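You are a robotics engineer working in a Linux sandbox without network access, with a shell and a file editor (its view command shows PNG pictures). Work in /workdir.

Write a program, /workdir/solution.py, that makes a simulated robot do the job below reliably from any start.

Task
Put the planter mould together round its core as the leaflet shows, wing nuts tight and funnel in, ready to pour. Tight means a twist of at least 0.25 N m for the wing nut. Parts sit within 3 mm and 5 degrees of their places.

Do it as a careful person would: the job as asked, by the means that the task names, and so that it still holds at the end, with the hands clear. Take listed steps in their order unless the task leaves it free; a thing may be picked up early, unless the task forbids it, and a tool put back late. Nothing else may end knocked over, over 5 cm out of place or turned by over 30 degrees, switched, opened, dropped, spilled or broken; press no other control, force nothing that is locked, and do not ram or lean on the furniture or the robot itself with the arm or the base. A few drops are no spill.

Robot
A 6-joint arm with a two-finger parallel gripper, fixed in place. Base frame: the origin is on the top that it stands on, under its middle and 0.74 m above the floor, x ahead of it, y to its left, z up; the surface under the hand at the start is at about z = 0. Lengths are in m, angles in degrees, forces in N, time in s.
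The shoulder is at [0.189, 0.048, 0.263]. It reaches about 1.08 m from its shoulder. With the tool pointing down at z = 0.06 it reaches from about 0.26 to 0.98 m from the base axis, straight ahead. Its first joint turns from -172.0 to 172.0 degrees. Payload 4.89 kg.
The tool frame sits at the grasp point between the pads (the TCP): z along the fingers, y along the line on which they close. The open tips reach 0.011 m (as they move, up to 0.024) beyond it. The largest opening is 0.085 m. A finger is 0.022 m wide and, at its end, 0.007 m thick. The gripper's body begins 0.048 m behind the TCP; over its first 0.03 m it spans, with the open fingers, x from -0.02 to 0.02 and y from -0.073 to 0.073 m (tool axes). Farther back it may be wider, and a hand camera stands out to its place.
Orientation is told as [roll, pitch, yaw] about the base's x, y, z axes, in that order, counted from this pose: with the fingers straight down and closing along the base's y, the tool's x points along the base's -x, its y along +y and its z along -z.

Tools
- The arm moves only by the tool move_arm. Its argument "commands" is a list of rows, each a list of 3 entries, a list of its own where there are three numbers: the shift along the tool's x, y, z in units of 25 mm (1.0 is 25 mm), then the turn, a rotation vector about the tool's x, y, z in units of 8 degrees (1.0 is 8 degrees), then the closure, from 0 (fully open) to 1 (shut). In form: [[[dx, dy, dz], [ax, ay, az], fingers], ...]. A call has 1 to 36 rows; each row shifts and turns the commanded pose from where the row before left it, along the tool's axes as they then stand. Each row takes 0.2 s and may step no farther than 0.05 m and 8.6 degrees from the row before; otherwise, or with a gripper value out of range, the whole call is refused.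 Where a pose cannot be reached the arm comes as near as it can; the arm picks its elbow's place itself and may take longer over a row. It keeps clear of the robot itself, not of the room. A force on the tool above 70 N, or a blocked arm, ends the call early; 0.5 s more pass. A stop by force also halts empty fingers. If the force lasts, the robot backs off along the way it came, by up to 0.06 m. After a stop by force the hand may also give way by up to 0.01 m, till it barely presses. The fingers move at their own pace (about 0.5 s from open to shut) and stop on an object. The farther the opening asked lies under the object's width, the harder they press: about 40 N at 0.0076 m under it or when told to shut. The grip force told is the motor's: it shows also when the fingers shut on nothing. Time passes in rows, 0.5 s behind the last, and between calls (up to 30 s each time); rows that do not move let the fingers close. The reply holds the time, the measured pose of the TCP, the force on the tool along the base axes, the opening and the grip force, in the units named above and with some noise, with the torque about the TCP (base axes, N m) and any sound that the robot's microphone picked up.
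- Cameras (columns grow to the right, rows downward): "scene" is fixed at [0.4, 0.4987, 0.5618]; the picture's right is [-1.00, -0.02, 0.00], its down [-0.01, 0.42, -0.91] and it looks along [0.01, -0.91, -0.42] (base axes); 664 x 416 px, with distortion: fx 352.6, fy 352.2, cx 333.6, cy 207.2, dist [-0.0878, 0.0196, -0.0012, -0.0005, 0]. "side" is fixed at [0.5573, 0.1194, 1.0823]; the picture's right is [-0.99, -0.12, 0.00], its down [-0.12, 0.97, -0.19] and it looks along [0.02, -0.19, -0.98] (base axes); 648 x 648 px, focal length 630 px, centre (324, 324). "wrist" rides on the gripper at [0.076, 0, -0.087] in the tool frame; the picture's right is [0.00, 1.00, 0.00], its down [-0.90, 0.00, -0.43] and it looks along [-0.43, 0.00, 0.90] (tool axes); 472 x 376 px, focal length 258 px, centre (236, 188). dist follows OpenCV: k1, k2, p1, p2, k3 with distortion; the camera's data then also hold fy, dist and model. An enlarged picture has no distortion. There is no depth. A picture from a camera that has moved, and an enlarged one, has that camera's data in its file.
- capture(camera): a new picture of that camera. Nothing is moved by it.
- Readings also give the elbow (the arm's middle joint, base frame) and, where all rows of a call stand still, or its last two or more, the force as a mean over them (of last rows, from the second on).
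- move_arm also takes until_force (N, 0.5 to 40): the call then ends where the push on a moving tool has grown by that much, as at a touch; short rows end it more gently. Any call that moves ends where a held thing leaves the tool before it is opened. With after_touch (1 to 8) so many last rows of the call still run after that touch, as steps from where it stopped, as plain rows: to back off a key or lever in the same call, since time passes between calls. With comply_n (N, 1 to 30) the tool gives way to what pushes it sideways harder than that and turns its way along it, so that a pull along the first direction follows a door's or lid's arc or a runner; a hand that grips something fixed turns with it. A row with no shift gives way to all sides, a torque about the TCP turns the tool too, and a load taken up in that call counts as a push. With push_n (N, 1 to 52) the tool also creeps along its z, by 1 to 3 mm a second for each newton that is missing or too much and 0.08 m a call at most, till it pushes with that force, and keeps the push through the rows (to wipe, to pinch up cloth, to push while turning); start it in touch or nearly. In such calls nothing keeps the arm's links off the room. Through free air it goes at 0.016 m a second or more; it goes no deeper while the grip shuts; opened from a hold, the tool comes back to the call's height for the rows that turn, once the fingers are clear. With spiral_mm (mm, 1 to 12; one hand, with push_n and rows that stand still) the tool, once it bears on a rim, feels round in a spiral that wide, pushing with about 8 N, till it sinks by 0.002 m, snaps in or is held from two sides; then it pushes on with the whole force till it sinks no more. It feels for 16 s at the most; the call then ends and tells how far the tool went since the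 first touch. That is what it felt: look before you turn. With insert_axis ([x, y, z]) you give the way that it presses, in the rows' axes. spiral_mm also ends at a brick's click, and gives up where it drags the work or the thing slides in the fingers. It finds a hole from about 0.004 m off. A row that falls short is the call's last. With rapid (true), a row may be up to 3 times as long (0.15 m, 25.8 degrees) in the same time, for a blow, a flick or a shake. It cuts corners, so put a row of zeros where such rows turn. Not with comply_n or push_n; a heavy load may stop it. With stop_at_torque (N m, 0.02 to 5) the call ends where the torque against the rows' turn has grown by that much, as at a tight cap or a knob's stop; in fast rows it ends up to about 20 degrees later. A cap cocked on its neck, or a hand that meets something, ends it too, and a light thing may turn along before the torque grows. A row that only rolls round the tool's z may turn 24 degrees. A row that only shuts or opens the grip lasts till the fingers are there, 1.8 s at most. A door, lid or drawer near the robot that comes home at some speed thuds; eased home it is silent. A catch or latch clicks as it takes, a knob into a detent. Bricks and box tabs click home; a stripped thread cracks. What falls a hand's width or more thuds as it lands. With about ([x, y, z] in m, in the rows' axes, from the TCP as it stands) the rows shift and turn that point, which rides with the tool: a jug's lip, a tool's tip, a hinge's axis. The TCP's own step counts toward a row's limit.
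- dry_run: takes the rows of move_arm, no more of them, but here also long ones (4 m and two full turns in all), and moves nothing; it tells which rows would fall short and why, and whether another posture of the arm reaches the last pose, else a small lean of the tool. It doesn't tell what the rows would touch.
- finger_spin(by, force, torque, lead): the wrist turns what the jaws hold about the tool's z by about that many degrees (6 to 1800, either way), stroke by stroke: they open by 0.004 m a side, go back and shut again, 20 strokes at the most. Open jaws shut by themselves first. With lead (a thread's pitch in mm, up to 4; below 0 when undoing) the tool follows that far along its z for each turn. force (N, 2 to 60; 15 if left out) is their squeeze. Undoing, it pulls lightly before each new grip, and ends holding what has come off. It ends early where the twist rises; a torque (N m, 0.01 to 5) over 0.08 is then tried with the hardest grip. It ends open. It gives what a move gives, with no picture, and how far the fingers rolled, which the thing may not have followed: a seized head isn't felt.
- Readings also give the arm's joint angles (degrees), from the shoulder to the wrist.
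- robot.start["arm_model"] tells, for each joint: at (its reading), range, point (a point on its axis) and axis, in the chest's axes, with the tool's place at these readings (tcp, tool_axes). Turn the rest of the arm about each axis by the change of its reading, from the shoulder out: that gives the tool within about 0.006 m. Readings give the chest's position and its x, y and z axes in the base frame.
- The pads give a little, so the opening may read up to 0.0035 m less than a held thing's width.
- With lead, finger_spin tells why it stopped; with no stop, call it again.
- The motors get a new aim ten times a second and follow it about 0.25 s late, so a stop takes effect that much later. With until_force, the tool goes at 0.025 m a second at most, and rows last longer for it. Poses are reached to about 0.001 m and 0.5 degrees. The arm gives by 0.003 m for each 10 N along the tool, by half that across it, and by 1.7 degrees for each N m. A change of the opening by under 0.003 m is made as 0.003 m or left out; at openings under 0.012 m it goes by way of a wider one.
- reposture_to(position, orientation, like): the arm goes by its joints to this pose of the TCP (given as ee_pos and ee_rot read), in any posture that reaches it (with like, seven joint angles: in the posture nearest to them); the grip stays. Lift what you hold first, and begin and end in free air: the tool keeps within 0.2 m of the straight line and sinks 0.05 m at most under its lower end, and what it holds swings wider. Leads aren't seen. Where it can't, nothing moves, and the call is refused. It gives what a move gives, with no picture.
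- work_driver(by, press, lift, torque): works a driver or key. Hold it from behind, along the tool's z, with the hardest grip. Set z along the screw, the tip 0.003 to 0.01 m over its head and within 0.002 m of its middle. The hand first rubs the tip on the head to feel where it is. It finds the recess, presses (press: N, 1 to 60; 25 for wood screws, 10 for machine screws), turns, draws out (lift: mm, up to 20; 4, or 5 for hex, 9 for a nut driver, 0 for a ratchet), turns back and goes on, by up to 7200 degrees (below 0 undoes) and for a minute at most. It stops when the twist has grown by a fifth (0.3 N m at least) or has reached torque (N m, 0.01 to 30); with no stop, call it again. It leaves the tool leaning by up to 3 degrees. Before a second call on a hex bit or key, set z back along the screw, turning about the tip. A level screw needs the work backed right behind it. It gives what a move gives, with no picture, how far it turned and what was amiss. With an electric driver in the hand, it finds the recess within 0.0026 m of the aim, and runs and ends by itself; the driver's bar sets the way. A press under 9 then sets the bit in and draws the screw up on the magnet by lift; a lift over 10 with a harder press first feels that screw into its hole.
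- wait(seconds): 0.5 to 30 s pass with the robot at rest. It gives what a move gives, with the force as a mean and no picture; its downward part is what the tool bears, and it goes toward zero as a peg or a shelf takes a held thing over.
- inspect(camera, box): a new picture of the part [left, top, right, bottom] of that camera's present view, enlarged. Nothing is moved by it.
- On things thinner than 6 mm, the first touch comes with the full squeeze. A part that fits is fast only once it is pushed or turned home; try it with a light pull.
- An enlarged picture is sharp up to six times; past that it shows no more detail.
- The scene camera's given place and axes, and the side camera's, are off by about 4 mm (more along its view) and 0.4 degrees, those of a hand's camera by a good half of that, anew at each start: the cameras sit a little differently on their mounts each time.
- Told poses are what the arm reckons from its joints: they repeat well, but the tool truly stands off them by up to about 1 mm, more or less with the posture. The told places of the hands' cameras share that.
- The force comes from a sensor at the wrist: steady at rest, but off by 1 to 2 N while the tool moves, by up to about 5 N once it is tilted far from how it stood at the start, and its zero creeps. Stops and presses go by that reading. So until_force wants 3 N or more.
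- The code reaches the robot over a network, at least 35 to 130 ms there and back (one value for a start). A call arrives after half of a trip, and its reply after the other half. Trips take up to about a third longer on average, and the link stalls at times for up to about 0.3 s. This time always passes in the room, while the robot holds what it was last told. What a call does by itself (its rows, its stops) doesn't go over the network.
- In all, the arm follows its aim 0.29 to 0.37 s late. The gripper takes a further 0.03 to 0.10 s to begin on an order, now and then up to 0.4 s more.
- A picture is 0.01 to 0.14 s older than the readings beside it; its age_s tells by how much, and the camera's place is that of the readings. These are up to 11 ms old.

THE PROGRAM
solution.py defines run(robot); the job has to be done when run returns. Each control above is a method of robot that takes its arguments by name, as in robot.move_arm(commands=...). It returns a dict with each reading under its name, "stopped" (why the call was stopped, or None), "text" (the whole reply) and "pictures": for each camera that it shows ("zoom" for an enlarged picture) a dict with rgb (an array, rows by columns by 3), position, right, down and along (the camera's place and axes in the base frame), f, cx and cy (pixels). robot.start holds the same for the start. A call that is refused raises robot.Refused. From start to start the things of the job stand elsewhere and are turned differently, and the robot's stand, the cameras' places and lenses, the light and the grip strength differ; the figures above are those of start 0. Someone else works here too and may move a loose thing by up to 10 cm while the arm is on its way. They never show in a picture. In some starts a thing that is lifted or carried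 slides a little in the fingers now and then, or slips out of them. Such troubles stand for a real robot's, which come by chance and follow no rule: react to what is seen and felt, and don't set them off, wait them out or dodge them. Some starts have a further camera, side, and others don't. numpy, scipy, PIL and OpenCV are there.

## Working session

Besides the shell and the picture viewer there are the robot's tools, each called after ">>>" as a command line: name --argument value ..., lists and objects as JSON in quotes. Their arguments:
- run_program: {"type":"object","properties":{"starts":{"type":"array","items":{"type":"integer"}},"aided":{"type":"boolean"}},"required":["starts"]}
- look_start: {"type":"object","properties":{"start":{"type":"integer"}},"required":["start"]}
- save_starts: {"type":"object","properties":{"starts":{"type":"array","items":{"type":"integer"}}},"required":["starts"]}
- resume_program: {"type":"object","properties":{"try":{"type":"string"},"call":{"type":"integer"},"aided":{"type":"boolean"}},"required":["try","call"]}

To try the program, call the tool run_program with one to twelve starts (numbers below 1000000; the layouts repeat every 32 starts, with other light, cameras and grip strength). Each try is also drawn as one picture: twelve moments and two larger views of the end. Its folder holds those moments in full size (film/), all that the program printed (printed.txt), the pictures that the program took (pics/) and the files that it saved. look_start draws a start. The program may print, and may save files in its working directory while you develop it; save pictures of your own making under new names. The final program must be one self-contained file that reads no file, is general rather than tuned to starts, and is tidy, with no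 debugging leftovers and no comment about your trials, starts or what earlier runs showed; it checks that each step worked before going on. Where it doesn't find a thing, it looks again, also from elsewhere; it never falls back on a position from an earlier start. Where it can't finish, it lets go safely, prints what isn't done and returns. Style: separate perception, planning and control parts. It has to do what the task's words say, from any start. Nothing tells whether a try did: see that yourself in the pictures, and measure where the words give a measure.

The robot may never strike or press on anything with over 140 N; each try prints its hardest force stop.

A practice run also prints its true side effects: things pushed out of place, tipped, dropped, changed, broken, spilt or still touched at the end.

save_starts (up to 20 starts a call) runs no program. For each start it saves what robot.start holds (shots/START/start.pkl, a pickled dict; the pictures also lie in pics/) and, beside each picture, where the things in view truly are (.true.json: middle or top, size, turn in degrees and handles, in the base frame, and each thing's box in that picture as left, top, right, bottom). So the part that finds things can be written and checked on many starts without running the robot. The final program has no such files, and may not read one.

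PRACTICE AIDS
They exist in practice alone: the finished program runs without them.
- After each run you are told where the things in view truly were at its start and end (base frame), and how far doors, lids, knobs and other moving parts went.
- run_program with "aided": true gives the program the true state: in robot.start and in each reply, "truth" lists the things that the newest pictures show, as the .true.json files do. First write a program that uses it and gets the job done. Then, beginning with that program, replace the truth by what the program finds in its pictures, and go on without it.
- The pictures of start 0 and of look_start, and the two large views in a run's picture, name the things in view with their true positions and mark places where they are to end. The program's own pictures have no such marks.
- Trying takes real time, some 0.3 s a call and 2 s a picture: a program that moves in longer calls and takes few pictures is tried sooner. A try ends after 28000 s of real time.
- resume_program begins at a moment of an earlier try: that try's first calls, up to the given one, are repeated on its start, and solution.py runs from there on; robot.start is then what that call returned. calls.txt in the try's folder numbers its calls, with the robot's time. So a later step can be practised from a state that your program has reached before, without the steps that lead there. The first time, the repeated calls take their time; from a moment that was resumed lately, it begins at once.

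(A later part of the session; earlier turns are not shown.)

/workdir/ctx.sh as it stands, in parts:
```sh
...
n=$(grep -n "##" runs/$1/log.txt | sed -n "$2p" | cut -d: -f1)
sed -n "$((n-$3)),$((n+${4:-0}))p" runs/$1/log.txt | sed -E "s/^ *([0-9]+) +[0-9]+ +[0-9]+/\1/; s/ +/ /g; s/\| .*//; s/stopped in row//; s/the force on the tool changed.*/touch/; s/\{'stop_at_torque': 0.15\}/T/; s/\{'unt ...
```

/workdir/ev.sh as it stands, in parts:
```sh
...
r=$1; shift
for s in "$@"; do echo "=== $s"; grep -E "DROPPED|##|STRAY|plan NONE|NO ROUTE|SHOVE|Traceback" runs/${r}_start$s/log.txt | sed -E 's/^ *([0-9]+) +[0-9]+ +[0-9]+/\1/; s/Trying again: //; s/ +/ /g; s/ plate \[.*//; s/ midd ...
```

>>> run_program --starts '[1054,1028,1026,1029,1031,1036,1043,1050,1051,1052,1053,1055]'

```text
start 1054: the program ran to its end; ended at 1032 s after 625 calls; force stops 0; side effects: none; picture: runs/026_start1054/film.png
truly, at the start (base frame, m): clamping plate middle [0.182, -0.535, 0.066], turned 11.0 degrees; foot piece middle [0.241, -0.26, 0.017], turned -98.0 degrees; core middle [0.429, -0.174, 0.03], turned 94.0 degrees; side piece middle [0.085, -0.764, 0.033], turned 119.0 degrees; side piece middle [0.398, -0.871, 0.033], turned 31.0 degrees; side piece middle [0.271, -0.849, 0.033], turned 2.0 degrees; side piece middle [0.315, -0.747, 0.033], turned -46.0 degrees; collar middle [0.367, -0.28, 0.017], turned -83.0 degrees; clamp bar middle [0.383, -0.57, 0.007], turned -94.0 degrees; sprue funnel middle [0.106, -0.36, 0.024], turned -87.0 degrees; wing nut middle [0.514, -0.709, 0.008], turned 41.0 degrees; wing nut middle [0.223, -0.732, 0.008], turned 39.0 degrees
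truly, at the end (base frame, m): clamping plate middle [0.182, -0.535, 0.066], turned 11.0 degrees; foot piece middle [0.182, -0.536, 0.034], turned -79.0 degrees; core middle [0.181, -0.536, 0.069], turned 73.0 degrees; side piece middle [0.2, -0.509, 0.058], turned 11.0 degrees; side piece middle [0.209, -0.554, 0.058], turned -79.0 degrees; side piece middle [0.164, -0.563, 0.058], turned -168.0 degrees; side piece middle [0.155, -0.518, 0.058], turned 101.0 degrees; collar middle [0.182, -0.536, 0.09], turned -73.0 degrees; clamp bar middle [0.182, -0.536, 0.115], turned -169.0 degrees; sprue funnel middle [0.181, -0.536, 0.132], turned -47.0 degrees; wing nut middle [0.261, -0.52, 0.133], turned -142.0 degrees; wing nut middle [0.103, -0.55, 0.133], turned 100.0 degrees; leaflet middle [0.543, -0.451, 0.133], turned -90.0 degrees; funnel rest middle [0.36, -0.165, 0.012], turned -90.0 degrees
Trying again: the foot piece lies otherwise than planned for.
Trying again: the wing nut slipped out of the fingers.
The mould is assembled, the wing nuts are tight and the funnel is in.

start 1028: the program ran to its end; ended at 986 s after 541 calls; force stops 0; side effects: none; picture: runs/026_start1028/film.png
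truly, at the start (base frame, m): clamping plate middle [0.173, -0.533, 0.066], turned -12.0 degrees; foot piece middle [0.168, -0.322, 0.017], turned -91.0 degrees; core middle [0.168, -0.21, 0.03], turned 82.0 degrees; side piece middle [0.077, -0.864, 0.033], turned -103.0 degrees; side piece middle [0.246, -0.801, 0.033], turned 126.0 degrees; side piece middle [0.358, -0.702, 0.033], turned 45.0 degrees; side piece middle [0.431, -0.86, 0.033], turned 136.0 degrees; collar middle [0.352, -0.35, 0.017], turned -126.0 degrees; clamp bar middle [0.407, -0.553, 0.007], turned -88.0 degrees; sprue funnel middle [0.527, -0.199, 0.024], turned -30.0 degrees; wing nut middle [0.428, -0.777, 0.008], turned -51.0 degrees; wing nut middle [0.026, -0.698, 0.008], turned 129.0 degrees; funnel rest middle [0.36, -0.215, 0.012], turned -90.0 degrees; leaflet middle [0.583, -0.527, 0.133], turned -90.0 degrees
truly, at the end (base frame, m): clamping plate middle [0.173, -0.532, 0.066], turned -11.0 degrees; foot piece middle [0.173, -0.532, 0.034], turned -101.0 degrees; core middle [0.174, -0.532, 0.069], turned 98.0 degrees; side piece middle [0.2, -0.513, 0.058], turned -11.0 degrees; side piece middle [0.191, -0.56, 0.058], turned -101.0 degrees; side piece middle [0.146, -0.55, 0.058], turned 168.0 degrees; side piece middle [0.155, -0.505, 0.058], turned 79.0 degrees; collar middle [0.174, -0.532, 0.09], turned 178.0 degrees; clamp bar middle [0.173, -0.532, 0.115], turned 169.0 degrees; sprue funnel middle [0.173, -0.533, 0.132], turned -117.0 degrees; wing nut middle [0.095, -0.516, 0.133], turned 58.0 degrees; wing nut middle [0.252, -0.548, 0.133], turned 136.0 degrees
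Trying again: the fingers did not close on the wing nut as planned.
The mould is assembled, the wing nuts are tight and the funnel is in.

start 1026: the program ran to its end; ended at 866 s after 547 calls; force stops 0; side effects: none; picture: runs/026_start1026/film.png
truly, at the start (base frame, m): clamping plate middle [0.131, -0.567, 0.066], turned -169.0 degrees; foot piece middle [0.214, -0.33, 0.017], turned 105.0 degrees; core middle [0.442, -0.267, 0.03], turned -112.0 degrees; side piece middle [0.462, -0.834, 0.033], turned 164.0 degrees; side piece middle [0.393, -0.763, 0.033], turned -4.0 degrees; side piece middle [0.249, -0.715, 0.033], turned -122.0 degrees; side piece middle [0.038, -0.748, 0.033], turned 155.0 degrees; collar middle [0.343, -0.318, 0.017], turned -84.0 degrees; clamp bar middle [0.392, -0.602, 0.007], turned -96.0 degrees; sprue funnel middle [0.462, -0.12, 0.024], turned -66.0 degrees; wing nut middle [0.395, -0.444, 0.008], turned -116.0 degrees; wing nut middle [0.326, -0.485, 0.008], turned 144.0 degrees
truly, at the end (base frame, m): clamping plate middle [0.131, -0.567, 0.066], turned -170.0 degrees; foot piece middle [0.13, -0.568, 0.034], turned 100.0 degrees; core middle [0.13, -0.568, 0.069], turned -160.0 degrees; side piece middle [0.157, -0.587, 0.058], turned -80.0 degrees; side piece middle [0.112, -0.595, 0.058], turned -170.0 degrees; side piece middle [0.149, -0.541, 0.058], turned 10.0 degrees; side piece middle [0.103, -0.549, 0.058], turned 100.0 degrees; collar middle [0.13, -0.568, 0.09], turned -164.0 degrees; clamp bar middle [0.13, -0.568, 0.115], turned -170.0 degrees; sprue funnel middle [0.131, -0.567, 0.132], turned -131.0 degrees; wing nut middle [0.209, -0.553, 0.133], turned -159.0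 degrees; wing nut middle [0.052, -0.582, 0.133], turned 40.0 degrees; funnel rest middle [0.36, -0.215, 0.012], turned -90.0 degrees
Trying again: the fingers did not close on the wing nut as planned.
Trying again: stopped on the way: stopped in row 1: the held thing left the tool; the commanded pose is now the measured one.
The mould is assembled, the wing nuts are tight and the funnel is in.

start 1029: the program ran to its end; ended at 895 s after 574 calls; force stops 0; side effects: none; picture: runs/026_start1029/film.png
truly, at the start (base frame, m): clamping plate middle [0.265, -0.504, 0.066], turned -92.0 degrees; foot piece middle [0.183, -0.264, 0.017], turned -85.0 degrees; core middle [0.25, -0.043, 0.03], turned -71.0 degrees; side piece middle [0.295, -0.706, 0.033], turned 121.0 degrees; side piece middle [0.209, -0.824, 0.033], turned -109.0 degrees; side piece middle [0.126, -0.609, 0.033], turned 152.0 degrees; side piece middle [0.135, -0.769, 0.033], turned 94.0 degrees; collar middle [0.36, -0.287, 0.017], turned 131.0 degrees; clamp bar middle [0.385, -0.5, 0.007], turned -90.0 degrees; sprue funnel middle [0.441, -0.071, 0.024], turned -17.0 degrees; wing nut middle [0.121, -0.387, 0.008], turned -167.0 degrees; wing nut middle [0.418, -0.637, 0.008], turned -118.0 degrees; leaflet middle [0.58, -0.467, 0.133], turned -92.0 degrees
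truly, at the end (base frame, m): clamping plate middle [0.265, -0.504, 0.066], turned -92.0 degrees; foot piece middle [0.266, -0.505, 0.034], turned -92.0 degrees; core middle [0.265, -0.505, 0.069], turned -120.0 degrees; side piece middle [0.242, -0.527, 0.058], turned 177.0 degrees; side piece middle [0.289, -0.482, 0.058], turned -2.0 degrees; side piece middle [0.243, -0.48, 0.058], turned 88.0 degrees; side piece middle [0.288, -0.528, 0.058], turned -92.0 degrees; collar middle [0.266, -0.505, 0.09], turned 114.0 degrees; clamp bar middle [0.265, -0.505, 0.115], turned -92.0 degrees; sprue funnel middle [0.265, -0.504, 0.132], turned -64.0 degrees; wing nut middle [0.262, -0.584, 0.133], turned 97.0 degrees; wing nut middle [0.268, -0.424, 0.133], turned -96.0 degrees; leaflet middle [0.58, -0.467, 0.133], turned -92.0 degrees
Trying again: the foot piece is not where it was seen.
Trying again: stopped on the way: stopped in row 4: the held thing left the tool; the commanded pose is now the measured one.
Trying again: no free way.
Trying again: the fingers did not close on the wing nut as planned.
Trying again: the wing nut slipped out of the fingers.
The mould is assembled, the wing nuts are tight and the funnel is in.

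start 1031: the program ran to its end; ended at 906 s after 571 calls; force stops 0; side effects: none; picture: runs/026_start1031/film.png
truly, at the start (base frame, m): clamping plate middle [0.245, -0.5, 0.066], turned -90.0 degrees; foot piece middle [0.085, -0.379, 0.017], turned 178.0 degrees; core middle [0.289, -0.173, 0.03], turned -16.0 degrees; side piece middle [0.371, -0.661, 0.033], turned -23.0 degrees; side piece middle [0.29, -0.862, 0.033], turned 161.0 degrees; side piece middle [0.123, -0.652, 0.033], turned 24.0 degrees; side piece middle [0.496, -0.842, 0.033], turned -78.0 degrees; collar middle [0.281, -0.291, 0.017], turned -130.0 degrees; clamp bar middle [0.401, -0.503, 0.007], turned -95.0 degrees; sprue funnel middle [0.339, -0.139, 0.017], turned -107.0 degrees; wing nut middle [0.135, -0.763, 0.008], turned -65.0 degrees; wing nut middle [0.201, -0.646, 0.008], turned -7.0 degrees; funnel rest middle [0.407, -0.15, 0.012], turned -110.0 degrees; leaflet middle [0.579, -0.505, 0.133], turned -94.0 degrees
truly, at the end (base frame, m): clamping plate middle [0.245, -0.5, 0.066], turned -90.0 degrees; foot piece middle [0.246, -0.5, 0.034], turned -90.0 degrees; core middle [0.246, -0.5, 0.069], turned -31.0 degrees; side piece middle [0.223, -0.523, 0.058], turned -180.0 degrees; side piece middle [0.269, -0.524, 0.058], turned -91.0 degrees; side piece middle [0.223, -0.477, 0.058], turned 90.0 degrees; side piece middle [0.269, -0.477, 0.058], turned 0.0 degrees; collar middle [0.245, -0.5, 0.09], turned 144.0 degrees; clamp bar middle [0.246, -0.501, 0.115], turned -90.0 degrees; sprue funnel middle [0.246, -0.5, 0.132], turned -167.0 degrees; wing nut middle [0.245, -0.42, 0.133], turned -138.0 degrees; wing nut middle [0.245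, -0.58, 0.133], turned -106.0 degrees; leaflet middle [0.579, -0.505, 0.133], turned -94.0 degrees
Trying again: the foot piece slipped out of the fingers.
Trying again: the side piece slipped out of the fingers.
Trying again: stopped on the way: stopped in row 5: the held thing left the tool; the commanded pose is now the measured one.
Trying again: the wing nut slipped out of the fingers.
Trying again: stopped on the way: stopped in row 1: the held thing left the tool; the commanded pose is now the measured one.
The mould is assembled, the wing nuts are tight and the funnel is in.

start 1036: the program ran to its end; ended at 11 s after 6 calls; force stops 0; side effects: none; picture: runs/026_start1036/film.png
truly, at the start (base frame, m): clamping plate middle [0.119, -0.576, 0.066], turned 105.0 degrees; foot piece middle [0.151, -0.361, 0.017], turned -88.0 degrees; core middle [0.166, -0.142, 0.03], turned 128.0 degrees; side piece middle [0.157, -0.768, 0.033], turned 13.0 degrees; side piece middle [0.28, -0.779, 0.033], turned 128.0 degrees; side piece middle [0.399, -0.84, 0.033], turned 132.0 degrees; side piece middle [0.057, -0.787, 0.033], turned -96.0 degrees; collar middle [0.283, -0.316, 0.017], turned -97.0 degrees; clamp bar middle [0.308, -0.549, 0.007], turned -100.0 degrees; sprue funnel middle [0.384, -0.136, 0.024], turned -31.0 degrees; wing nut middle [0.268, -0.701, 0.008], turned -102.0 degrees; wing nut middle [0.115, -0.854, 0.008], turned 170.0 degrees
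truly, at the end (base frame, m): clamping plate middle [0.119, -0.576, 0.066], turned 105.0 degrees; foot piece middle [0.151, -0.361, 0.017], turned -88.0 degrees; core middle [0.166, -0.142, 0.03], turned 128.0 degrees; side piece middle [0.157, -0.768, 0.033], turned 13.0 degrees; side piece middle [0.28, -0.779, 0.033], turned 128.0 degrees; side piece middle [0.399, -0.84, 0.033], turned 132.0 degrees; side piece middle [0.057, -0.787, 0.033], turned -96.0 degrees; collar middle [0.283, -0.316, 0.017], turned -97.0 degrees; clamp bar middle [0.308, -0.549, 0.007], turned -100.0 degrees; sprue funnel middle [0.384, -0.136, 0.024], turned -31.0 degrees; wing nut middle [0.268, -0.701, 0.008], turned -102.0 degrees; wing nut middle [0.115, -0.854, 0.008], turned 170.0 degrees
Trying again: stopped on the way: the arm fell short.
Trying again: stopped on the way: the arm fell short.
Trying again: stopped on the way: the arm fell short.
Stopped: too many attempts failed. Not in place: foot piece, core, side piece, side piece, side piece, side piece, collar, clamp bar, wing nut, wing nut, funnel.

start 1043: the program ran to its end; ended at 870 s after 571 calls; force stops 0; side effects: none; picture: runs/026_start1043/film.png
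truly, at the start (base frame, m): clamping plate middle [0.151, -0.382, 0.066], turned -52.0 degrees; foot piece middle [0.235, -0.18, 0.017], turned -90.0 degrees; core middle [0.286, -0.064, 0.03], turned 86.0 degrees; side piece middle [0.299, -0.661, 0.033], turned -55.0 degrees; side piece middle [0.329, -0.555, 0.033], turned 25.0 degrees; side piece middle [0.425, -0.581, 0.033], turned 141.0 degrees; side piece middle [0.508, -0.648, 0.033], turned 121.0 degrees; collar middle [0.382, -0.221, 0.017], turned -75.0 degrees; clamp bar middle [0.331, -0.403, 0.007], turned -86.0 degrees; sprue funnel middle [0.51, -0.078, 0.024], turned 50.0 degrees; wing nut middle [0.35, -0.755, 0.008], turned 57.0 degrees; wing nut middle [0.412, -0.475, 0.008], turned 34.0 degrees
truly, at the end (base frame, m): clamping plate middle [0.151, -0.38, 0.066], turned -53.0 degrees; foot piece middle [0.152, -0.38, 0.034], turned -143.0 degrees; core middle [0.152, -0.38, 0.069], turned 33.0 degrees; side piece middle [0.147, -0.412, 0.058], turned -143.0 degrees; side piece middle [0.119, -0.376, 0.058], turned 127.0 degrees; side piece middle [0.184, -0.385, 0.058], turned -53.0 degrees; side piece middle [0.156, -0.348, 0.058], turned 37.0 degrees; collar middle [0.152, -0.381, 0.09], turned -127.0 degrees; clamp bar middle [0.152, -0.38, 0.115], turned -53.0 degrees; sprue funnel middle [0.153, -0.381, 0.132], turned 42.0 degrees; wing nut middle [0.103, -0.316, 0.133], turned 152.0 degrees; wing nut middle [0.2, -0.444, 0.133], turned 171.0 degrees; leaflet middle [0.581, -0.371, 0.133], turned -89.0 degrees
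Trying again: stopped on the way: stopped in row 3: the held thing left the tool; the commanded pose is now the measured one.
The mould is assembled, the wing nuts are tight and the funnel is in.

start 1050: the program ran to its end; ended at 941 s after 539 calls; force stops 0; side effects: none; picture: runs/026_start1050/film.png
truly, at the start (base frame, m): clamping plate middle [0.178, -0.528, 0.066], turned 15.0 degrees; foot piece middle [0.061, -0.321, 0.017], turned -112.0 degrees; core middle [0.204, -0.2, 0.03], turned -26.0 degrees; side piece middle [0.245, -0.777, 0.033], turned -74.0 degrees; side piece middle [0.409, -0.8, 0.033], turned 104.0 degrees; side piece middle [-0.002, -0.8, 0.033], turned -82.0 degrees; side piece middle [0.161, -0.716, 0.033], turned -160.0 degrees; collar middle [0.223, -0.325, 0.017], turned -113.0 degrees; clamp bar middle [0.365, -0.524, 0.007], turned -100.0 degrees; sprue funnel middle [0.436, -0.25, 0.024], turned 13.0 degrees; wing nut middle [0.383, -0.881, 0.008], turned 96.0 degrees; wing nut middle [0.156, -0.929, 0.008], turned -21.0 degrees; leaflet middle [0.525, -0.536, 0.133], turned -89.0 degrees; funnel rest middle [0.31, -0.215, 0.012], turned -90.0 degrees
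truly, at the end (base frame, m): clamping plate middle [0.177, -0.527, 0.066], turned 15.0 degrees; foot piece middle [0.178, -0.527, 0.034], turned -75.0 degrees; core middle [0.178, -0.527, 0.069], turned -27.0 degrees; side piece middle [0.15, -0.511, 0.058], turned 104.0 degrees; side piece middle [0.206, -0.543, 0.058], turned -75.0 degrees; side piece middle [0.161, -0.555, 0.058], turned -165.0 degrees; side piece middle [0.195, -0.499, 0.058], turned 14.0 degrees; collar middle [0.179, -0.528, 0.09], turned -99.0 degrees; clamp bar middle [0.178, -0.528, 0.115], turned -165.0 degrees; sprue funnel middle [0.178, -0.528, 0.132], turned -47.0 degrees; wing nut middle [0.255, -0.507, 0.133], turned 141.0 degrees; wing nut middle [0.1, -0.547, 0.133], turned 58.0 degrees; funnel rest middle [0.31, -0.215, 0.012], turned -90.0 degrees; leaflet middle [0.525, -0.536, 0.133], turned -89.0 degrees
Trying again: the wing nut slipped out of the fingers.
The mould is assembled, the wing nuts are tight and the funnel is in.

start 1051: the program ran to its end; ended at 813 s after 531 calls; force stops 0; side effects: none; picture: runs/026_start1051/film.png
truly, at the start (base frame, m): clamping plate middle [0.508, -0.08, 0.066], turned 112.0 degrees; foot piece middle [0.701, -0.235, 0.017], turned 177.0 degrees; core middle [0.92, -0.288, 0.03], turned -4.0 degrees; side piece middle [0.216, -0.471, 0.033], turned 54.0 degrees; side piece middle [0.32, -0.28, 0.033], turned 138.0 degrees; side piece middle [0.211, -0.25, 0.033], turned 94.0 degrees; side piece middle [0.296, -0.377, 0.033], turned -138.0 degrees; collar middle [0.663, -0.354, 0.017], turned 87.0 degrees; clamp bar middle [0.475, -0.334, 0.007], turned -177.0 degrees; sprue funnel middle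 [0.74, -0.118, 0.024], turned 144.0 degrees; wing nut middle [0.121, -0.392, 0.008], turned -103.0 degrees; wing nut middle [0.187, -0.35, 0.008], turned -9.0 degrees
truly, at the end (base frame, m): clamping plate middle [0.507, -0.08, 0.066], turned 112.0 degrees; foot piece middle [0.508, -0.081, 0.034], turned -158.0 degrees; core middle [0.508, -0.081, 0.069], turned -14.0 degrees; side piece middle [0.521, -0.051, 0.058], turned 22.0 degrees; side piece middle [0.477, -0.067, 0.058], turned 112.0 degrees; side piece middle [0.495, -0.11, 0.058], turned -158.0 degrees; side piece middle [0.538, -0.093, 0.058], turned -68.0 degrees; collar middle [0.508, -0.08, 0.09], turned 94.0 degrees; clamp bar middle [0.508, -0.08, 0.115], turned -68.0 degrees; sprue funnel middle [0.508, -0.081, 0.132], turned 152.0 degrees; wing nut middle [0.477, -0.006, 0.133], turned -76.0 degrees; wing nut middle [0.537, -0.154, 0.133], turned 141.0 degrees
The mould is assembled, the wing nuts are tight and the funnel is in.

start 1052: the program ran to its end; ended at 827 s after 488 calls; force stops 0; side effects: none; picture: runs/026_start1052/film.png
truly, at the start (base frame, m): clamping plate middle [0.526, 0.149, 0.066], turned 94.0 degrees; foot piece middle [0.354, 0.18, 0.017], turned 20.0 degrees; core middle [0.159, 0.183, 0.03], turned -70.0 degrees; side piece middle [0.906, 0.332, 0.033], turned 54.0 degrees; side piece middle [0.697, 0.136, 0.033], turned 82.0 degrees; side piece middle [0.941, 0.173, 0.033], turned -175.0 degrees; side piece middle [0.799, 0.178, 0.033], turned 36.0 degrees; collar middle [0.356, 0.363, 0.017], turned 170.0 degrees; clamp bar middle [0.559, 0.374, 0.007], turned 10.0 degrees; sprue funnel middle [0.122, 0.399, 0.024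], turned 82.0 degrees; wing nut middle [0.791, 0.274, 0.008], turned -173.0 degrees; wing nut middle [0.769, 0.099, 0.008], turned -1.0 degrees; funnel rest middle [0.215, 0.31, 0.012], turned 0.0 degrees; leaflet middle [0.625, 0.54, 0.133], turned -2.0 degrees
truly, at the end (base frame, m): clamping plate middle [0.526, 0.148, 0.066], turned 94.0 degrees; foot piece middle [0.526, 0.149, 0.034], turned 4.0 degrees; core middle [0.525, 0.149, 0.069], turned -68.0 degrees; side piece middle [0.546, 0.174, 0.058], turned 4.0 degrees; side piece middle [0.501, 0.171, 0.058], turned 93.0 degrees; side piece middle [0.55, 0.127, 0.058], turned -86.0 degrees; side piece middle [0.504, 0.124, 0.058], turned -176.0 degrees; collar middle [0.526, 0.149, 0.09], turned 159.0 degrees; clamp bar middle [0.526, 0.148, 0.115], turned -86.0 degrees; sprue funnel middle [0.526, 0.149, 0.132], turned 41.0 degrees; wing nut middle [0.521, 0.228, 0.133], turned -79.0 degrees; wing nut middle [0.531, 0.069, 0.133], turned -165.0 degrees; leaflet middle [0.625, 0.54, 0.133], turned -2.0 degrees
The mould is assembled, the wing nuts are tight and the funnel is in.

start 1053: the program ran to its end; ended at 852 s after 539 calls; force stops 0; side effects: none; picture: runs/026_start1053/film.png
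truly, at the start (base frame, m): clamping plate middle [0.554, -0.052, 0.066], turned -166.0 degrees; foot piece middle [0.809, -0.156, 0.017], turned -165.0 degrees; core middle [0.911, -0.167, 0.03], turned 94.0 degrees; side piece middle [0.249, -0.235, 0.033], turned -147.0 degrees; side piece middle [0.359, -0.068, 0.033], turned -21.0 degrees; side piece middle [0.445, -0.213, 0.033], turned 107.0 degrees; side piece middle [0.24, -0.427, 0.033], turned 46.0 degrees; collar middle [0.742, -0.335, 0.017], turned 176.0 degrees; clamp bar middle [0.487, -0.318, 0.007], turned -179.0 degrees; sprue funnel middle [1.014, -0.237, 0.024], turned 161.0 degrees; wing nut middle [0.275, -0.332, 0.008], turned -140.0 degrees; wing nut middle [0.37, -0.371, 0.008], turned -4.0 degrees
truly, at the end (base frame, m): clamping plate middle [0.554, -0.053, 0.066], turned -166.0 degrees; foot piece middle [0.554, -0.053, 0.034], turned -166.0 degrees; core middle [0.553, -0.052, 0.069], turned 46.0 degrees; side piece middle [0.536, -0.081, 0.058], turned -166.0 degrees; side piece middle [0.571, -0.025, 0.058], turned 14.0 degrees; side piece middle [0.525, -0.035, 0.058], turned 104.0 degrees; side piece middle [0.581, -0.07, 0.058], turned -77.0 degrees; collar middle [0.554, -0.052, 0.09], turned 100.0 degrees; clamp bar middle [0.554, -0.052, 0.115], turned -166.0 degrees; sprue funnel middle [0.554, -0.053, 0.132], turned 160.0 degrees; wing nut middle [0.632, -0.033, 0.133], turned -166.0 degrees; wing nut middle [0.476, -0.072, 0.133], turned 161.0 degrees
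Trying again: the clamp bar lies otherwise than planned for.
Trying again: the fingers did not close on the wing nut as planned.
Trying again: the wing nut slipped out of the fingers.
The mould is assembled, the wing nuts are tight and the funnel is in.

start 1055: the program ran to its end; ended at 916 s after 600 calls; force stops 0; side effects: none; picture: runs/026_start1055/film.png
truly, at the start (base frame, m): clamping plate middle [0.54, -0.085, 0.066], turned 77.0 degrees; foot piece middle [0.757, -0.164, 0.017], turned 174.0 degrees; core middle [0.951, -0.279, 0.03], turned -6.0 degrees; side piece middle [0.314, -0.432, 0.033], turned 133.0 degrees; side piece middle [0.238, -0.395, 0.033], turned 96.0 degrees; side piece middle [0.336, -0.301, 0.033], turned -5.0 degrees; side piece middle [0.324, -0.212, 0.033], turned -10.0 degrees; collar middle [0.769, -0.333, 0.017], turned -179.0 degrees; clamp bar middle [0.604, -0.284, 0.007], turned 162.0 degrees; sprue funnel middle [0.943, -0.127, 0.024], turned 41.0 degrees; wing nut middle [0.4, -0.35, 0.008], turned -53.0 degrees; wing nut middle [0.243, -0.144, 0.008], turned 23.0 degrees
truly, at the end (base frame, m): clamping plate middle [0.54, -0.085, 0.066], turned 77.0 degrees; foot piece middle [0.54, -0.085, 0.034], turned 167.0 degrees; core middle [0.54, -0.085, 0.069], turned 26.0 degrees; side piece middle [0.557, -0.113, 0.058], turned -103.0 degrees; side piece middle [0.568, -0.067, 0.058], turned -11.0 degrees; side piece middle [0.513, -0.102, 0.058], turned 167.0 degrees; side piece middle [0.523, -0.058, 0.058], turned 77.0 degrees; collar middle [0.541, -0.086, 0.09], turned 171.0 degrees; clamp bar middle [0.541, -0.084, 0.115], turned -103.0 degrees; sprue funnel middle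 [0.541, -0.085, 0.132], turned 28.0 degrees; wing nut middle [0.522, -0.163, 0.133], turned 109.0 degrees; wing nut middle [0.558, -0.007, 0.133], turned -42.0 degrees
Trying again: stopped on the way: stopped in row 23: the held thing left the tool; the commanded pose is now the measured one.
The mould is assembled, the wing nuts are tight and the funnel is in.
```

```bash
cd /workdir; cp -r src snap/src_026
cat runs/026_start1036/log.txt | cut -c1-420; grep -h "^ *[0-9]* *[0-9]* *[0-9]* end" runs/026_*/log.txt; grep -h "TIGHT" runs/026_*/log.txt | awk '{printf "%s/%s ", $5,$6}'
```

```text
   4     9    1    mv 8  z633.8 off [ 0.3  0.1 -0.1  0.   0.  -0.1] F [ 0.2 -0.2  0.4] Tz 0.01 w85.1 q6 -18 STOP the arm fell short
   4     9    1    TEXT out of reach, approached as far as the arm can: row 5 (row 5: the arm would meet the robot's body; short by 0.01 m and 0.0 degrees) q [-96.  -2.  62.  56.  91. -18.] want [ 138. -362.  540.]
   4     9    1 ## Trying again: stopped on the way: the arm fell short.
   5    10    1    mv 4  z633.2 off [ 0.6 -0.1 -0.3  0.   0.  -0.1] F [ 0.  -0.1 -0.1] Tz 0.01 w85.1 q6 -18 STOP the arm fell short
   5    10    1    TEXT out of reach, approached as far as the arm can: row 1 (row 1: the arm would meet the robot's body; short by 0.016 m and 0.0 degrees) q [-96.  -2.  62.  57.  91. -18.] want [ 132. -363.  540.]
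   5    10    1 ## Trying again: stopped on the way: the arm fell short.
   6    11    1    mv 4  z632.9 off [ 0.8 -0.3 -0.2  0.   0.  -0.1] F [-0.1 -0.2  0.3] Tz 0.01 w85.1 q6 -18 STOP the arm fell short
   6    11    1    TEXT out of reach, approached as far as the arm can: row 1 (row 1: the arm would meet the robot's body; short by 0.017 m and 0.0 degrees) q [-96.  -2.  62.  57.  91. -18.] want [ 132. -363.  540.]
   6    11    1 ## Trying again: stopped on the way: the arm fell short.
   6    11    1 ## Stopped: too many attempts failed. Not in place: foot piece, core, side piece, side piece, side piece, side piece, collar, clamp bar, wing nut, wing nut, funnel.
   6    11    1 end rss 108
 547   866   75 end rss 317
 541   986  125 end rss 350
 574   895   90 end rss 361
 571   906   84 end rss 357
   6    11    1 end rss 108
 571   870   89 end rss 377
 539   941  111 end rss 347
 531   813   70 end rss 352
 488   827   67 end rss 370
 539   852   75 end rss 347
 625  1032   97 end rss 346
 600   916   95 end rss 364
True/0.59 True/0.57 True/0.64 True/0.58 True/0.61 True/0.55 True/0.58 True/0.59 True/0.48 True/0.51 True/0.61 True/0.60 False/0.01 True/0.53 False/0.02 True/0.61 True/0.55 True/0.64 True/0.56 True/0.54 True/0.58 True/0.68 True/0.50 True/0.54 
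```

```bash
cd /workdir; for s in 1028 1026 1029 1053; do echo "== $s"; grep -B9 "did not close on the wing" runs/026_start$s/log.txt | sed -E 's/ +/ /g; s/\| .*//; s/stopped in row//; s/the force on the tool changed.*/touch/' | cut -c1-150; done
```

```text
== 1028
 388 667 73 fit o111 pick wing 0.79/0.80 [ 0.1 -0.5 -0.2 -0.3 -0.8 0.1]
 389 670 73 mv 9 {'until_force': 8} z45.2 off [-0.7 -0. -0. 0.1 -0.1 -0.1] F [-0.5 -0.1 0.4] Tz 0.03 w57.2 q6 -116 
 390 672 73 mv 6 {'until_force': 8} z25.8 off [-1. -0.6 0.4 0.1 -0.2 -0.3] F [-0.6 -0.3 0.3] Tz 0.02 w57.2 q6 -116 
 391 674 73 mv 7 {'until_force': 4} z21.1 off [-0.8 -1.1 -0.2 -0. -0.1 -0.3] F [-0.9 1. 1.3] Tz 0.01 w56.5 q6 -116 STOP  7: touch
 392 675 73 mv 1 z24.2 off [ 0.1 -0.6 -0.4 -0. -0.1 -0.3] F [-0.2 -0.1 -0.1] Tz 0.01 w56.5 q6 -116 
 393 676 73 mv 1 z24.2 off [-0.6 -1.1 -0.6 -0. -0.1 -0.3] F [ 0. -0.1 0.1] Tz 0.01 w56.5 q6 -116 
 394 677 73 mv 1 z25.1 off [-0.2 -1. 0. -0. -0.1 -0.3] F [-0.5 0.2 -0.3] Tz 0.01 w56.5 q6 -116 
 395 678 73 mv 1 z28.5 off [-0.6 -1.6 3.4 -0.1 -0.1 -0.3] F [-0.6 1.6 7.3] Tz 0.02 w34.9 q6 -116 
 396 681 73 mv 1 z28.9 off [-0.8 -1.5 3.8 -0.2 -0.1 -0.3] F [ 0. -0.1 0.3] Tz 0.01 w55.4 q6 -116 
 397 682 73 ## Trying again: the fingers did not close on the wing nut as planned.
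== 1026
 278 392 55 plan width 42 slant 87 tilt 10>87 final effort 27
 280 395 55 fit o102 pick wing 0.76/0.76 [ 0.1 -0.6 -0.5 -0.7 -0.2 -0.5]
 281 398 55 mv 9 {'until_force': 8} z45.5 off [-0.2 -0. 0.1 0. -0.1 0.4] F [0.3 0.5 0.1] Tz 0.01 w56.8 q6 55 
 282 400 55 mv 6 {'until_force': 8} z25.1 off [-0.6 0.2 -0.4 0. -0.3 0.3] F [ 0.3 0. -0.1] Tz 0.01 w56.8 q6 55 
 283 402 55 mv 6 {'until_force': 4} z21.5 off [ 0.1 -0.6 -0.2 0. -0.3 0.3] F [-0.2 0.6 0.1] Tz 0.03 w56.8 q6 55 STOP  5: touch
 284 402 55 mv 1 z24.5 off [-0.1 -0.6 -0.4 0. -0.3 0.3] F [-0.2 0.6 -0.6] Tz 0.02 w56.8 q6 55 
 285 404 55 mv 1 z28.3 off [ 0. 0. 0. -0. 0. -0.] F [-0.4 -0.3 -0.5] Tz 0.00 w45.2 q6 55 STOP  1: the held thing left the tool; the commande
 286 406 55 mv 1 z31.3 off [ 0.3 -0.1 3. -0.3 -0.4 -0. ] F [-0.8 1.8 6.6] Tz 0.03 w28.0 q6 55 
 287 407 55 mv 1 z31.3 off [ 0.3 -0.1 3. -0.4 -0.5 0. ] F [ 0.3 0. -0.7] Tz 0.00 w56.0 q6 55 
 288 409 55 ## Trying again: the fingers did not close on the wing nut as planned.
== 1029
 428 648 80 mv 9 {'until_force': 8} z45.8 off [ 0.3 -0.1 0.4 0. 0.2 0.3] F [-0.8 0.5 0.5] Tz 0.01 w55.7 q6 -47 
 429 650 80 mv 6 {'until_force': 8} z26.2 off [ 0.6 0.2 0.2 -0.1 -0. -0. ] F [-0.8 1.2 0.6] Tz -0.03 w55.7 q6 -47 
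 430 651 80 mv 6 {'until_force': 4} z22.6 off [ 0.6 0.2 -0. -0.1 -0. -0. ] F [-0.2 0.2 1.2] Tz 0.01 w56.0 q6 -47 STOP  5: touch
 431 652 80 mv 1 z25.5 off [ 0.4 0.1 -0.1 -0. -0.1 0. ] F [-0.5 0.5 -0.5] Tz -0.01 w55.7 q6 -47 
 432 653 80 mv 1 z26.9 off [ 0.4 -0. 1.3 0. -0.1 0. ] F [0.1 0.9 2.7] Tz -0.04 w41.2 q6 -47 
 433 655 80 mv 1 z34.3 off [-0.5 -2.1 8.7 -0.1 -0.4 0.1] F [-2.9 1.1 17.9] Tz 0.02 w28.1 q6 -47 
 433 655 80 TEXT mean force: [-2.22, 0.41, 12.55] q [-76. 47. 95. 154. 76. -47.] want [ 415. -635. 26.]
 434 657 80 mv 1 z35.3 off [-1.1 -1.6 9.7 0.3 -0.3 0.5] F [-1.2 1.2 0.6] Tz -0.02 w56.3 q6 -47 
 434 657 80 TEXT mean force: [-1.05, 1.29, 1.83] q [-76. 47. 94. 154. 76. -47.] want [ 415. -635. 26.]
 435 659 80 ## Trying again: the fingers did not close on the wing nut as planned.
== 1053
 276 405 59 fit o102 pick wing 0.83/0.84 [-0. -0. 0.1 0.4 -1.9 -1. ]
 277 408 59 mv 8 {'until_force': 8} z44.9 off [ 0.2 -0. -0.1 0.2 -0.1 0.3] F [-0.3 -0.3 0.1] Tz -0.01 w56.8 q6 -154 
 278 410 59 mv 5 {'until_force': 8} z25.3 off [ 0.6 0.2 0.1 -0.1 0. 0. ] F [ 0.2 -0.1 0. ] Tz 0.01 w56.8 q6 -153 
 279 412 59 mv 7 {'until_force': 4} z21.1 off [ 0.8 0.1 -0.1 -0.1 0. 0.1] F [-0.3 0.2 0.9] Tz -0.01 w56.8 q6 -153 STOP  7: touch
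 280 413 59 mv 1 z23.8 off [ 0.6 0.3 -0.7 -0.1 0. 0.1] F [ 0. -0.1 -0.5] Tz -0.02 w56.8 q6 -153 
 281 414 59 mv 1 z24.9 off [ 0.5 0.2 -0.1 -0.1 0. 0.1] F [ 0.1 0.2 -0.7] Tz -0.01 w56.8 q6 -153 
 282 414 59 mv 1 z23.9 off [ 0.4 0.2 -0.6 -0.1 0. 0.1] F [-0.1 0. -0.5] Tz -0.02 w56.8 q6 -153 
 283 416 59 mv 1 z28.3 off [ 0. 0. 0. -0. 0. 0.] F [0.2 1.8 6.1] Tz 0.00 w36.0 q6 -152 STOP  1: the held thing left the tool; the commande
 284 418 59 mv 1 z26.8 off [-0.7 0.7 -1.5 -0. 0. 0. ] F [ 0.2 -0.3 0. ] Tz -0.01 w56.4 q6 -152 
 285 419 59 ## Trying again: the fingers did not close on the wing nut as planned.
```

```bash
cd /workdir; for s in 1054 1029 1031 1050 1053; do echo "== $s"; grep -B12 "the wing nut slipped" runs/026_start$s/log.txt | sed -E 's/ +/ /g; s/\| .*//; s/stopped in row//; s/the force on the tool changed.*/touch/; s/off \[[^]]*\]//' | cut -c1-130; done; head -12 runs/026_start1036/calls.txt | cut -c1-200
```

```text
== 1054
 496 809 90 mv 8 {'until_force': 8} z45.8  F [0.3 0.6 1.7] Tz 0.06 w55.6 q6 140 
 497 811 90 mv 6 {'until_force': 8} z26.4  F [0.2 0.7 0.2] Tz 0.07 w55.6 q6 139 
 498 813 90 mv 6 {'until_force': 4} z22.2  F [0.1 0.8 0.9] Tz 0.05 w55.6 q6 139 STOP  6: touch
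 499 814 90 mv 1 z25.3  F [ 0.2 1.3 -0.3] Tz 0.09 w55.6 q6 139 
 500 815 90 mv 1 z25.4  F [-0.2 1.2 0.1] Tz 0.07 w41.6 q6 139 
 501 816 90 mv 1 z25.5  F [0. 1.5 0.4] Tz 0.07 w41.6 q6 139 
 505 826 91 fit o131 held wing 0.77/0.75 [-0.2 -0.2 -0.6 0.7 0.4 -0. ]
 506 826 91 fit o132 locate_mould plat 0.70/0.71 [-0.3 0.1 -0.1 0. 0. 0. ]
 507 828 91 mv 1 z154.4  F [ 1.4 1.2 -2.6] Tz 0.18 w41.6 q6 8 
 508 828 91 mv 1 z152.9  F [ 0.6 1.4 -2.3] Tz 0.06 w41.6 q6 7 
 509 829 91 mv 1 z154.2  F [ 0.3 1. -3.1] Tz 0.06 w41.6 q6 7 
 510 832 91 mv 8 {'until_force': 8} z138.6  F [ 0.4 1.3 -1.7] Tz 0.13 w18.7 q6 8 STOP  8: the held thing left the tool; the comman
 510 832 91 ## Trying again: the wing nut slipped out of the fingers.
== 1029
 444 676 83 mv 6 {'until_force': 4} z22.9  F [-0.4 2.1 0.6] Tz -0.10 w56.3 q6 134 STOP  6: touch
 445 677 83 mv 1 z25.1  F [-0.6 1.6 0.3] Tz -0.08 w56.3 q6 134 
 446 678 83 mv 1 z26.3  F [-0.9 1.1 0.2] Tz -0.05 w56.3 q6 134 
 447 678 83 mv 1 z25.2  F [-1.3 1.4 0.5] Tz -0.05 w56.3 q6 134 
 448 680 83 mv 1 z25.3  F [-0.9 1.3 0.4] Tz -0.06 w41.5 q6 134 
 449 681 83 mv 1 z25.3  F [-1.2 1.4 0.3] Tz -0.05 w41.5 q6 134 
 453 690 84 fit o126 held wing 0.78/0.79 [-0.4 -0.7 0. -0.1 -2. 1.4]
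 454 690 84 fit o127 locate_mould plat 0.77/0.81 [ 0.4 -0.5 -0.3 0. 0. 0.8]
 455 691 84 mv 1 z158.9  F [ 1.8 0.8 -4. ] Tz 0.26 w41.5 q6 170 
 456 692 84 mv 1 z158.8  F [ 2.3 0.4 -3.9] Tz 0.25 w41.5 q6 170 
 457 693 84 mv 1 z157.9  F [ 1.9 0.6 -3.6] Tz 0.24 w41.5 q6 170 
 458 695 84 mv 8 {'until_force': 8} z145.9  F [-1.5 -6.2 -2.8] Tz -0.12 w23.2 q6 169 STOP  8: the held thing left the tool; the co
 458 695 84 ## Trying again: the wing nut slipped out of the fingers.
== 1031
 325 488 68 mv 8 {'until_force': 8} z46.5  F [-0.5 -0.3 0.9] Tz 0.00 w56.4 q6 -106 
 326 489 68 mv 6 {'until_force': 8} z26.0  F [0. 0.5 0.8] Tz -0.01 w56.4 q6 -106 
 327 491 68 mv 7 {'until_force': 4} z21.6  F [-0.3 0. 1.7] Tz 0.01 w56.4 q6 -106 STOP  6: touch
 328 492 68 mv 1 z25.0  F [-0.5 -0.5 1.1] Tz -0.01 w56.4 q6 -106 
 329 494 68 mv 1 z24.8  F [-0.2 -0.3 1.2] Tz 0.00 w41.5 q6 -106 
 330 495 68 mv 1 z24.9  F [-0.5 -0.1 1. ] Tz -0.01 w41.5 q6 -106 
 334 506 68 fit o116 held wing 0.76/0.75 [-1.7 -1. 0. -0.3 -0.8 -2.2]
 335 506 69 fit o117 locate_mould plat 0.81/0.82 [-0.3 -0.3 -0.2 0. 0. 0.2]
 336 508 69 mv 1 z154.0  F [-2.1 -2.2 1.1] Tz 0.03 w41.2 q6 2 
 337 509 69 mv 1 z153.8  F [-2.1 -2.3 1.7] Tz 0.03 w41.2 q6 2 
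 338 510 69 mv 1 z152.8  F [-1.7 -2.4 1.9] Tz 0.09 w41.2 q6 2 
 339 512 69 mv 8 {'until_force': 8} z140.9  F [-6.9 1.9 1.4] Tz 0.09 w18.0 q6 2 STOP  8: the held thing left the tool; the command
 339 512 69 ## Trying again: the wing nut slipped out of the fingers.
== 1050
 406 712 103 mv 9 {'until_force': 8} z45.5  F [ 0.4 -0.5 -0.6] Tz -0.01 w56.0 q6 42 
 407 714 103 mv 6 {'until_force': 8} z26.7  F [ 0.1 -0.7 -0.3] Tz -0.02 w56.0 q6 41 
 408 716 103 mv 7 {'until_force': 4} z22.6  F [-0.4 -0.6 0.3] Tz -0.01 w56.0 q6 42 STOP  7: touch
 409 716 103 mv 1 z25.3  F [ 0.1 -0.8 -0.5] Tz -0.04 w56.0 q6 42 
 410 718 103 mv 1 z25.5  F [ 0.2 -0.9 -0.8] Tz -0.04 w42.0 q6 42 
 411 719 103 mv 1 z25.6  F [ 0.2 -0.5 -0.3] Tz -0.03 w41.6 q6 42 
 415 729 103 fit o108 held wing 0.77/0.77 [ 0.2 -0.3 0.2 0.8 0.2 -0.8]
 416 729 103 fit o109 locate_mould plat 0.75/0.77 [-0.7 0.1 -0.2 0. 0. -0.3]
 417 731 103 mv 1 z154.0  F [-2.9 0.8 -1.6] Tz -0.25 w41.6 q6 -8 
 418 732 103 mv 1 z152.7  F [-2.9 0.6 -1.2] Tz -0.28 w41.6 q6 -8 
 419 733 103 mv 1 z154.4  F [-2.8 1. -1.2] Tz -0.24 w41.6 q6 -8 
 420 735 103 mv 9 {'until_force': 8} z140.9  F [-3. 0.5 -0.4] Tz -0.21 w17.5 q6 -8 STOP  8: the held thing left the tool; the comm
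 420 735 103 ## Trying again: the wing nut slipped out of the fingers.
== 1053
 290 421 62 plan width 42 slant 73 tilt 24>73 final effort 26
 292 432 62 fit o106 pick wing 0.87 [-0.2 -0.3 -0.1 -1.2 -1.5 0.5]
 293 434 62 mv 7 {'until_force': 8} z45.3  F [ 0.2 -0.6 -0.4] Tz -0.03 w56.4 q6 24 
 294 436 62 mv 6 {'until_force': 8} z26.5  F [ 0. -0.8 -0.5] Tz -0.02 w56.4 q6 25 
 295 438 62 mv 6 {'until_force': 4} z22.6  F [ 0.2 -1. 0.3] Tz -0.02 w56.4 q6 25 STOP  5: touch
 296 438 62 mv 1 z25.8  F [ 0.3 -0.2 -0.9] Tz -0.03 w56.4 q6 25 
 297 440 62 mv 1 z25.9  F [ 0.2 -0.6 -0.8] Tz -0.02 w41.6 q6 25 
 298 441 62 mv 1 z25.9  F [ 0.4 -0.3 -0.8] Tz -0.03 w41.6 q6 25 
 302 453 63 fit o107 held wing 0.85/0.84 [-0.4 0.2 -0.6 0.3 0.3 -1.7]
 303 453 64 fit o108 locate_mould plat 0.86 [-0.5 -1. -0.1 0. 0. -0.2]
 304 455 64 mv 1 z156.6  F [-2.9 -2.2 1. ] Tz -0.12 w41.6 q6 -144 
 305 457 64 mv 8 {'until_force': 8} z143.8  F [-4.1 -1.1 2. ] Tz -0.52 w24.8 q6 -144 STOP  8: the held thing left the tool; the co
 305 457 64 ## Trying again: the wing nut slipped out of the fingers.
1 0.1 s capture
2 2.3 s move_arm
3 6.7 s move_arm
4 8.6 s move_arm
5 9.7 s move_arm
6 10.7 s move_arm
```

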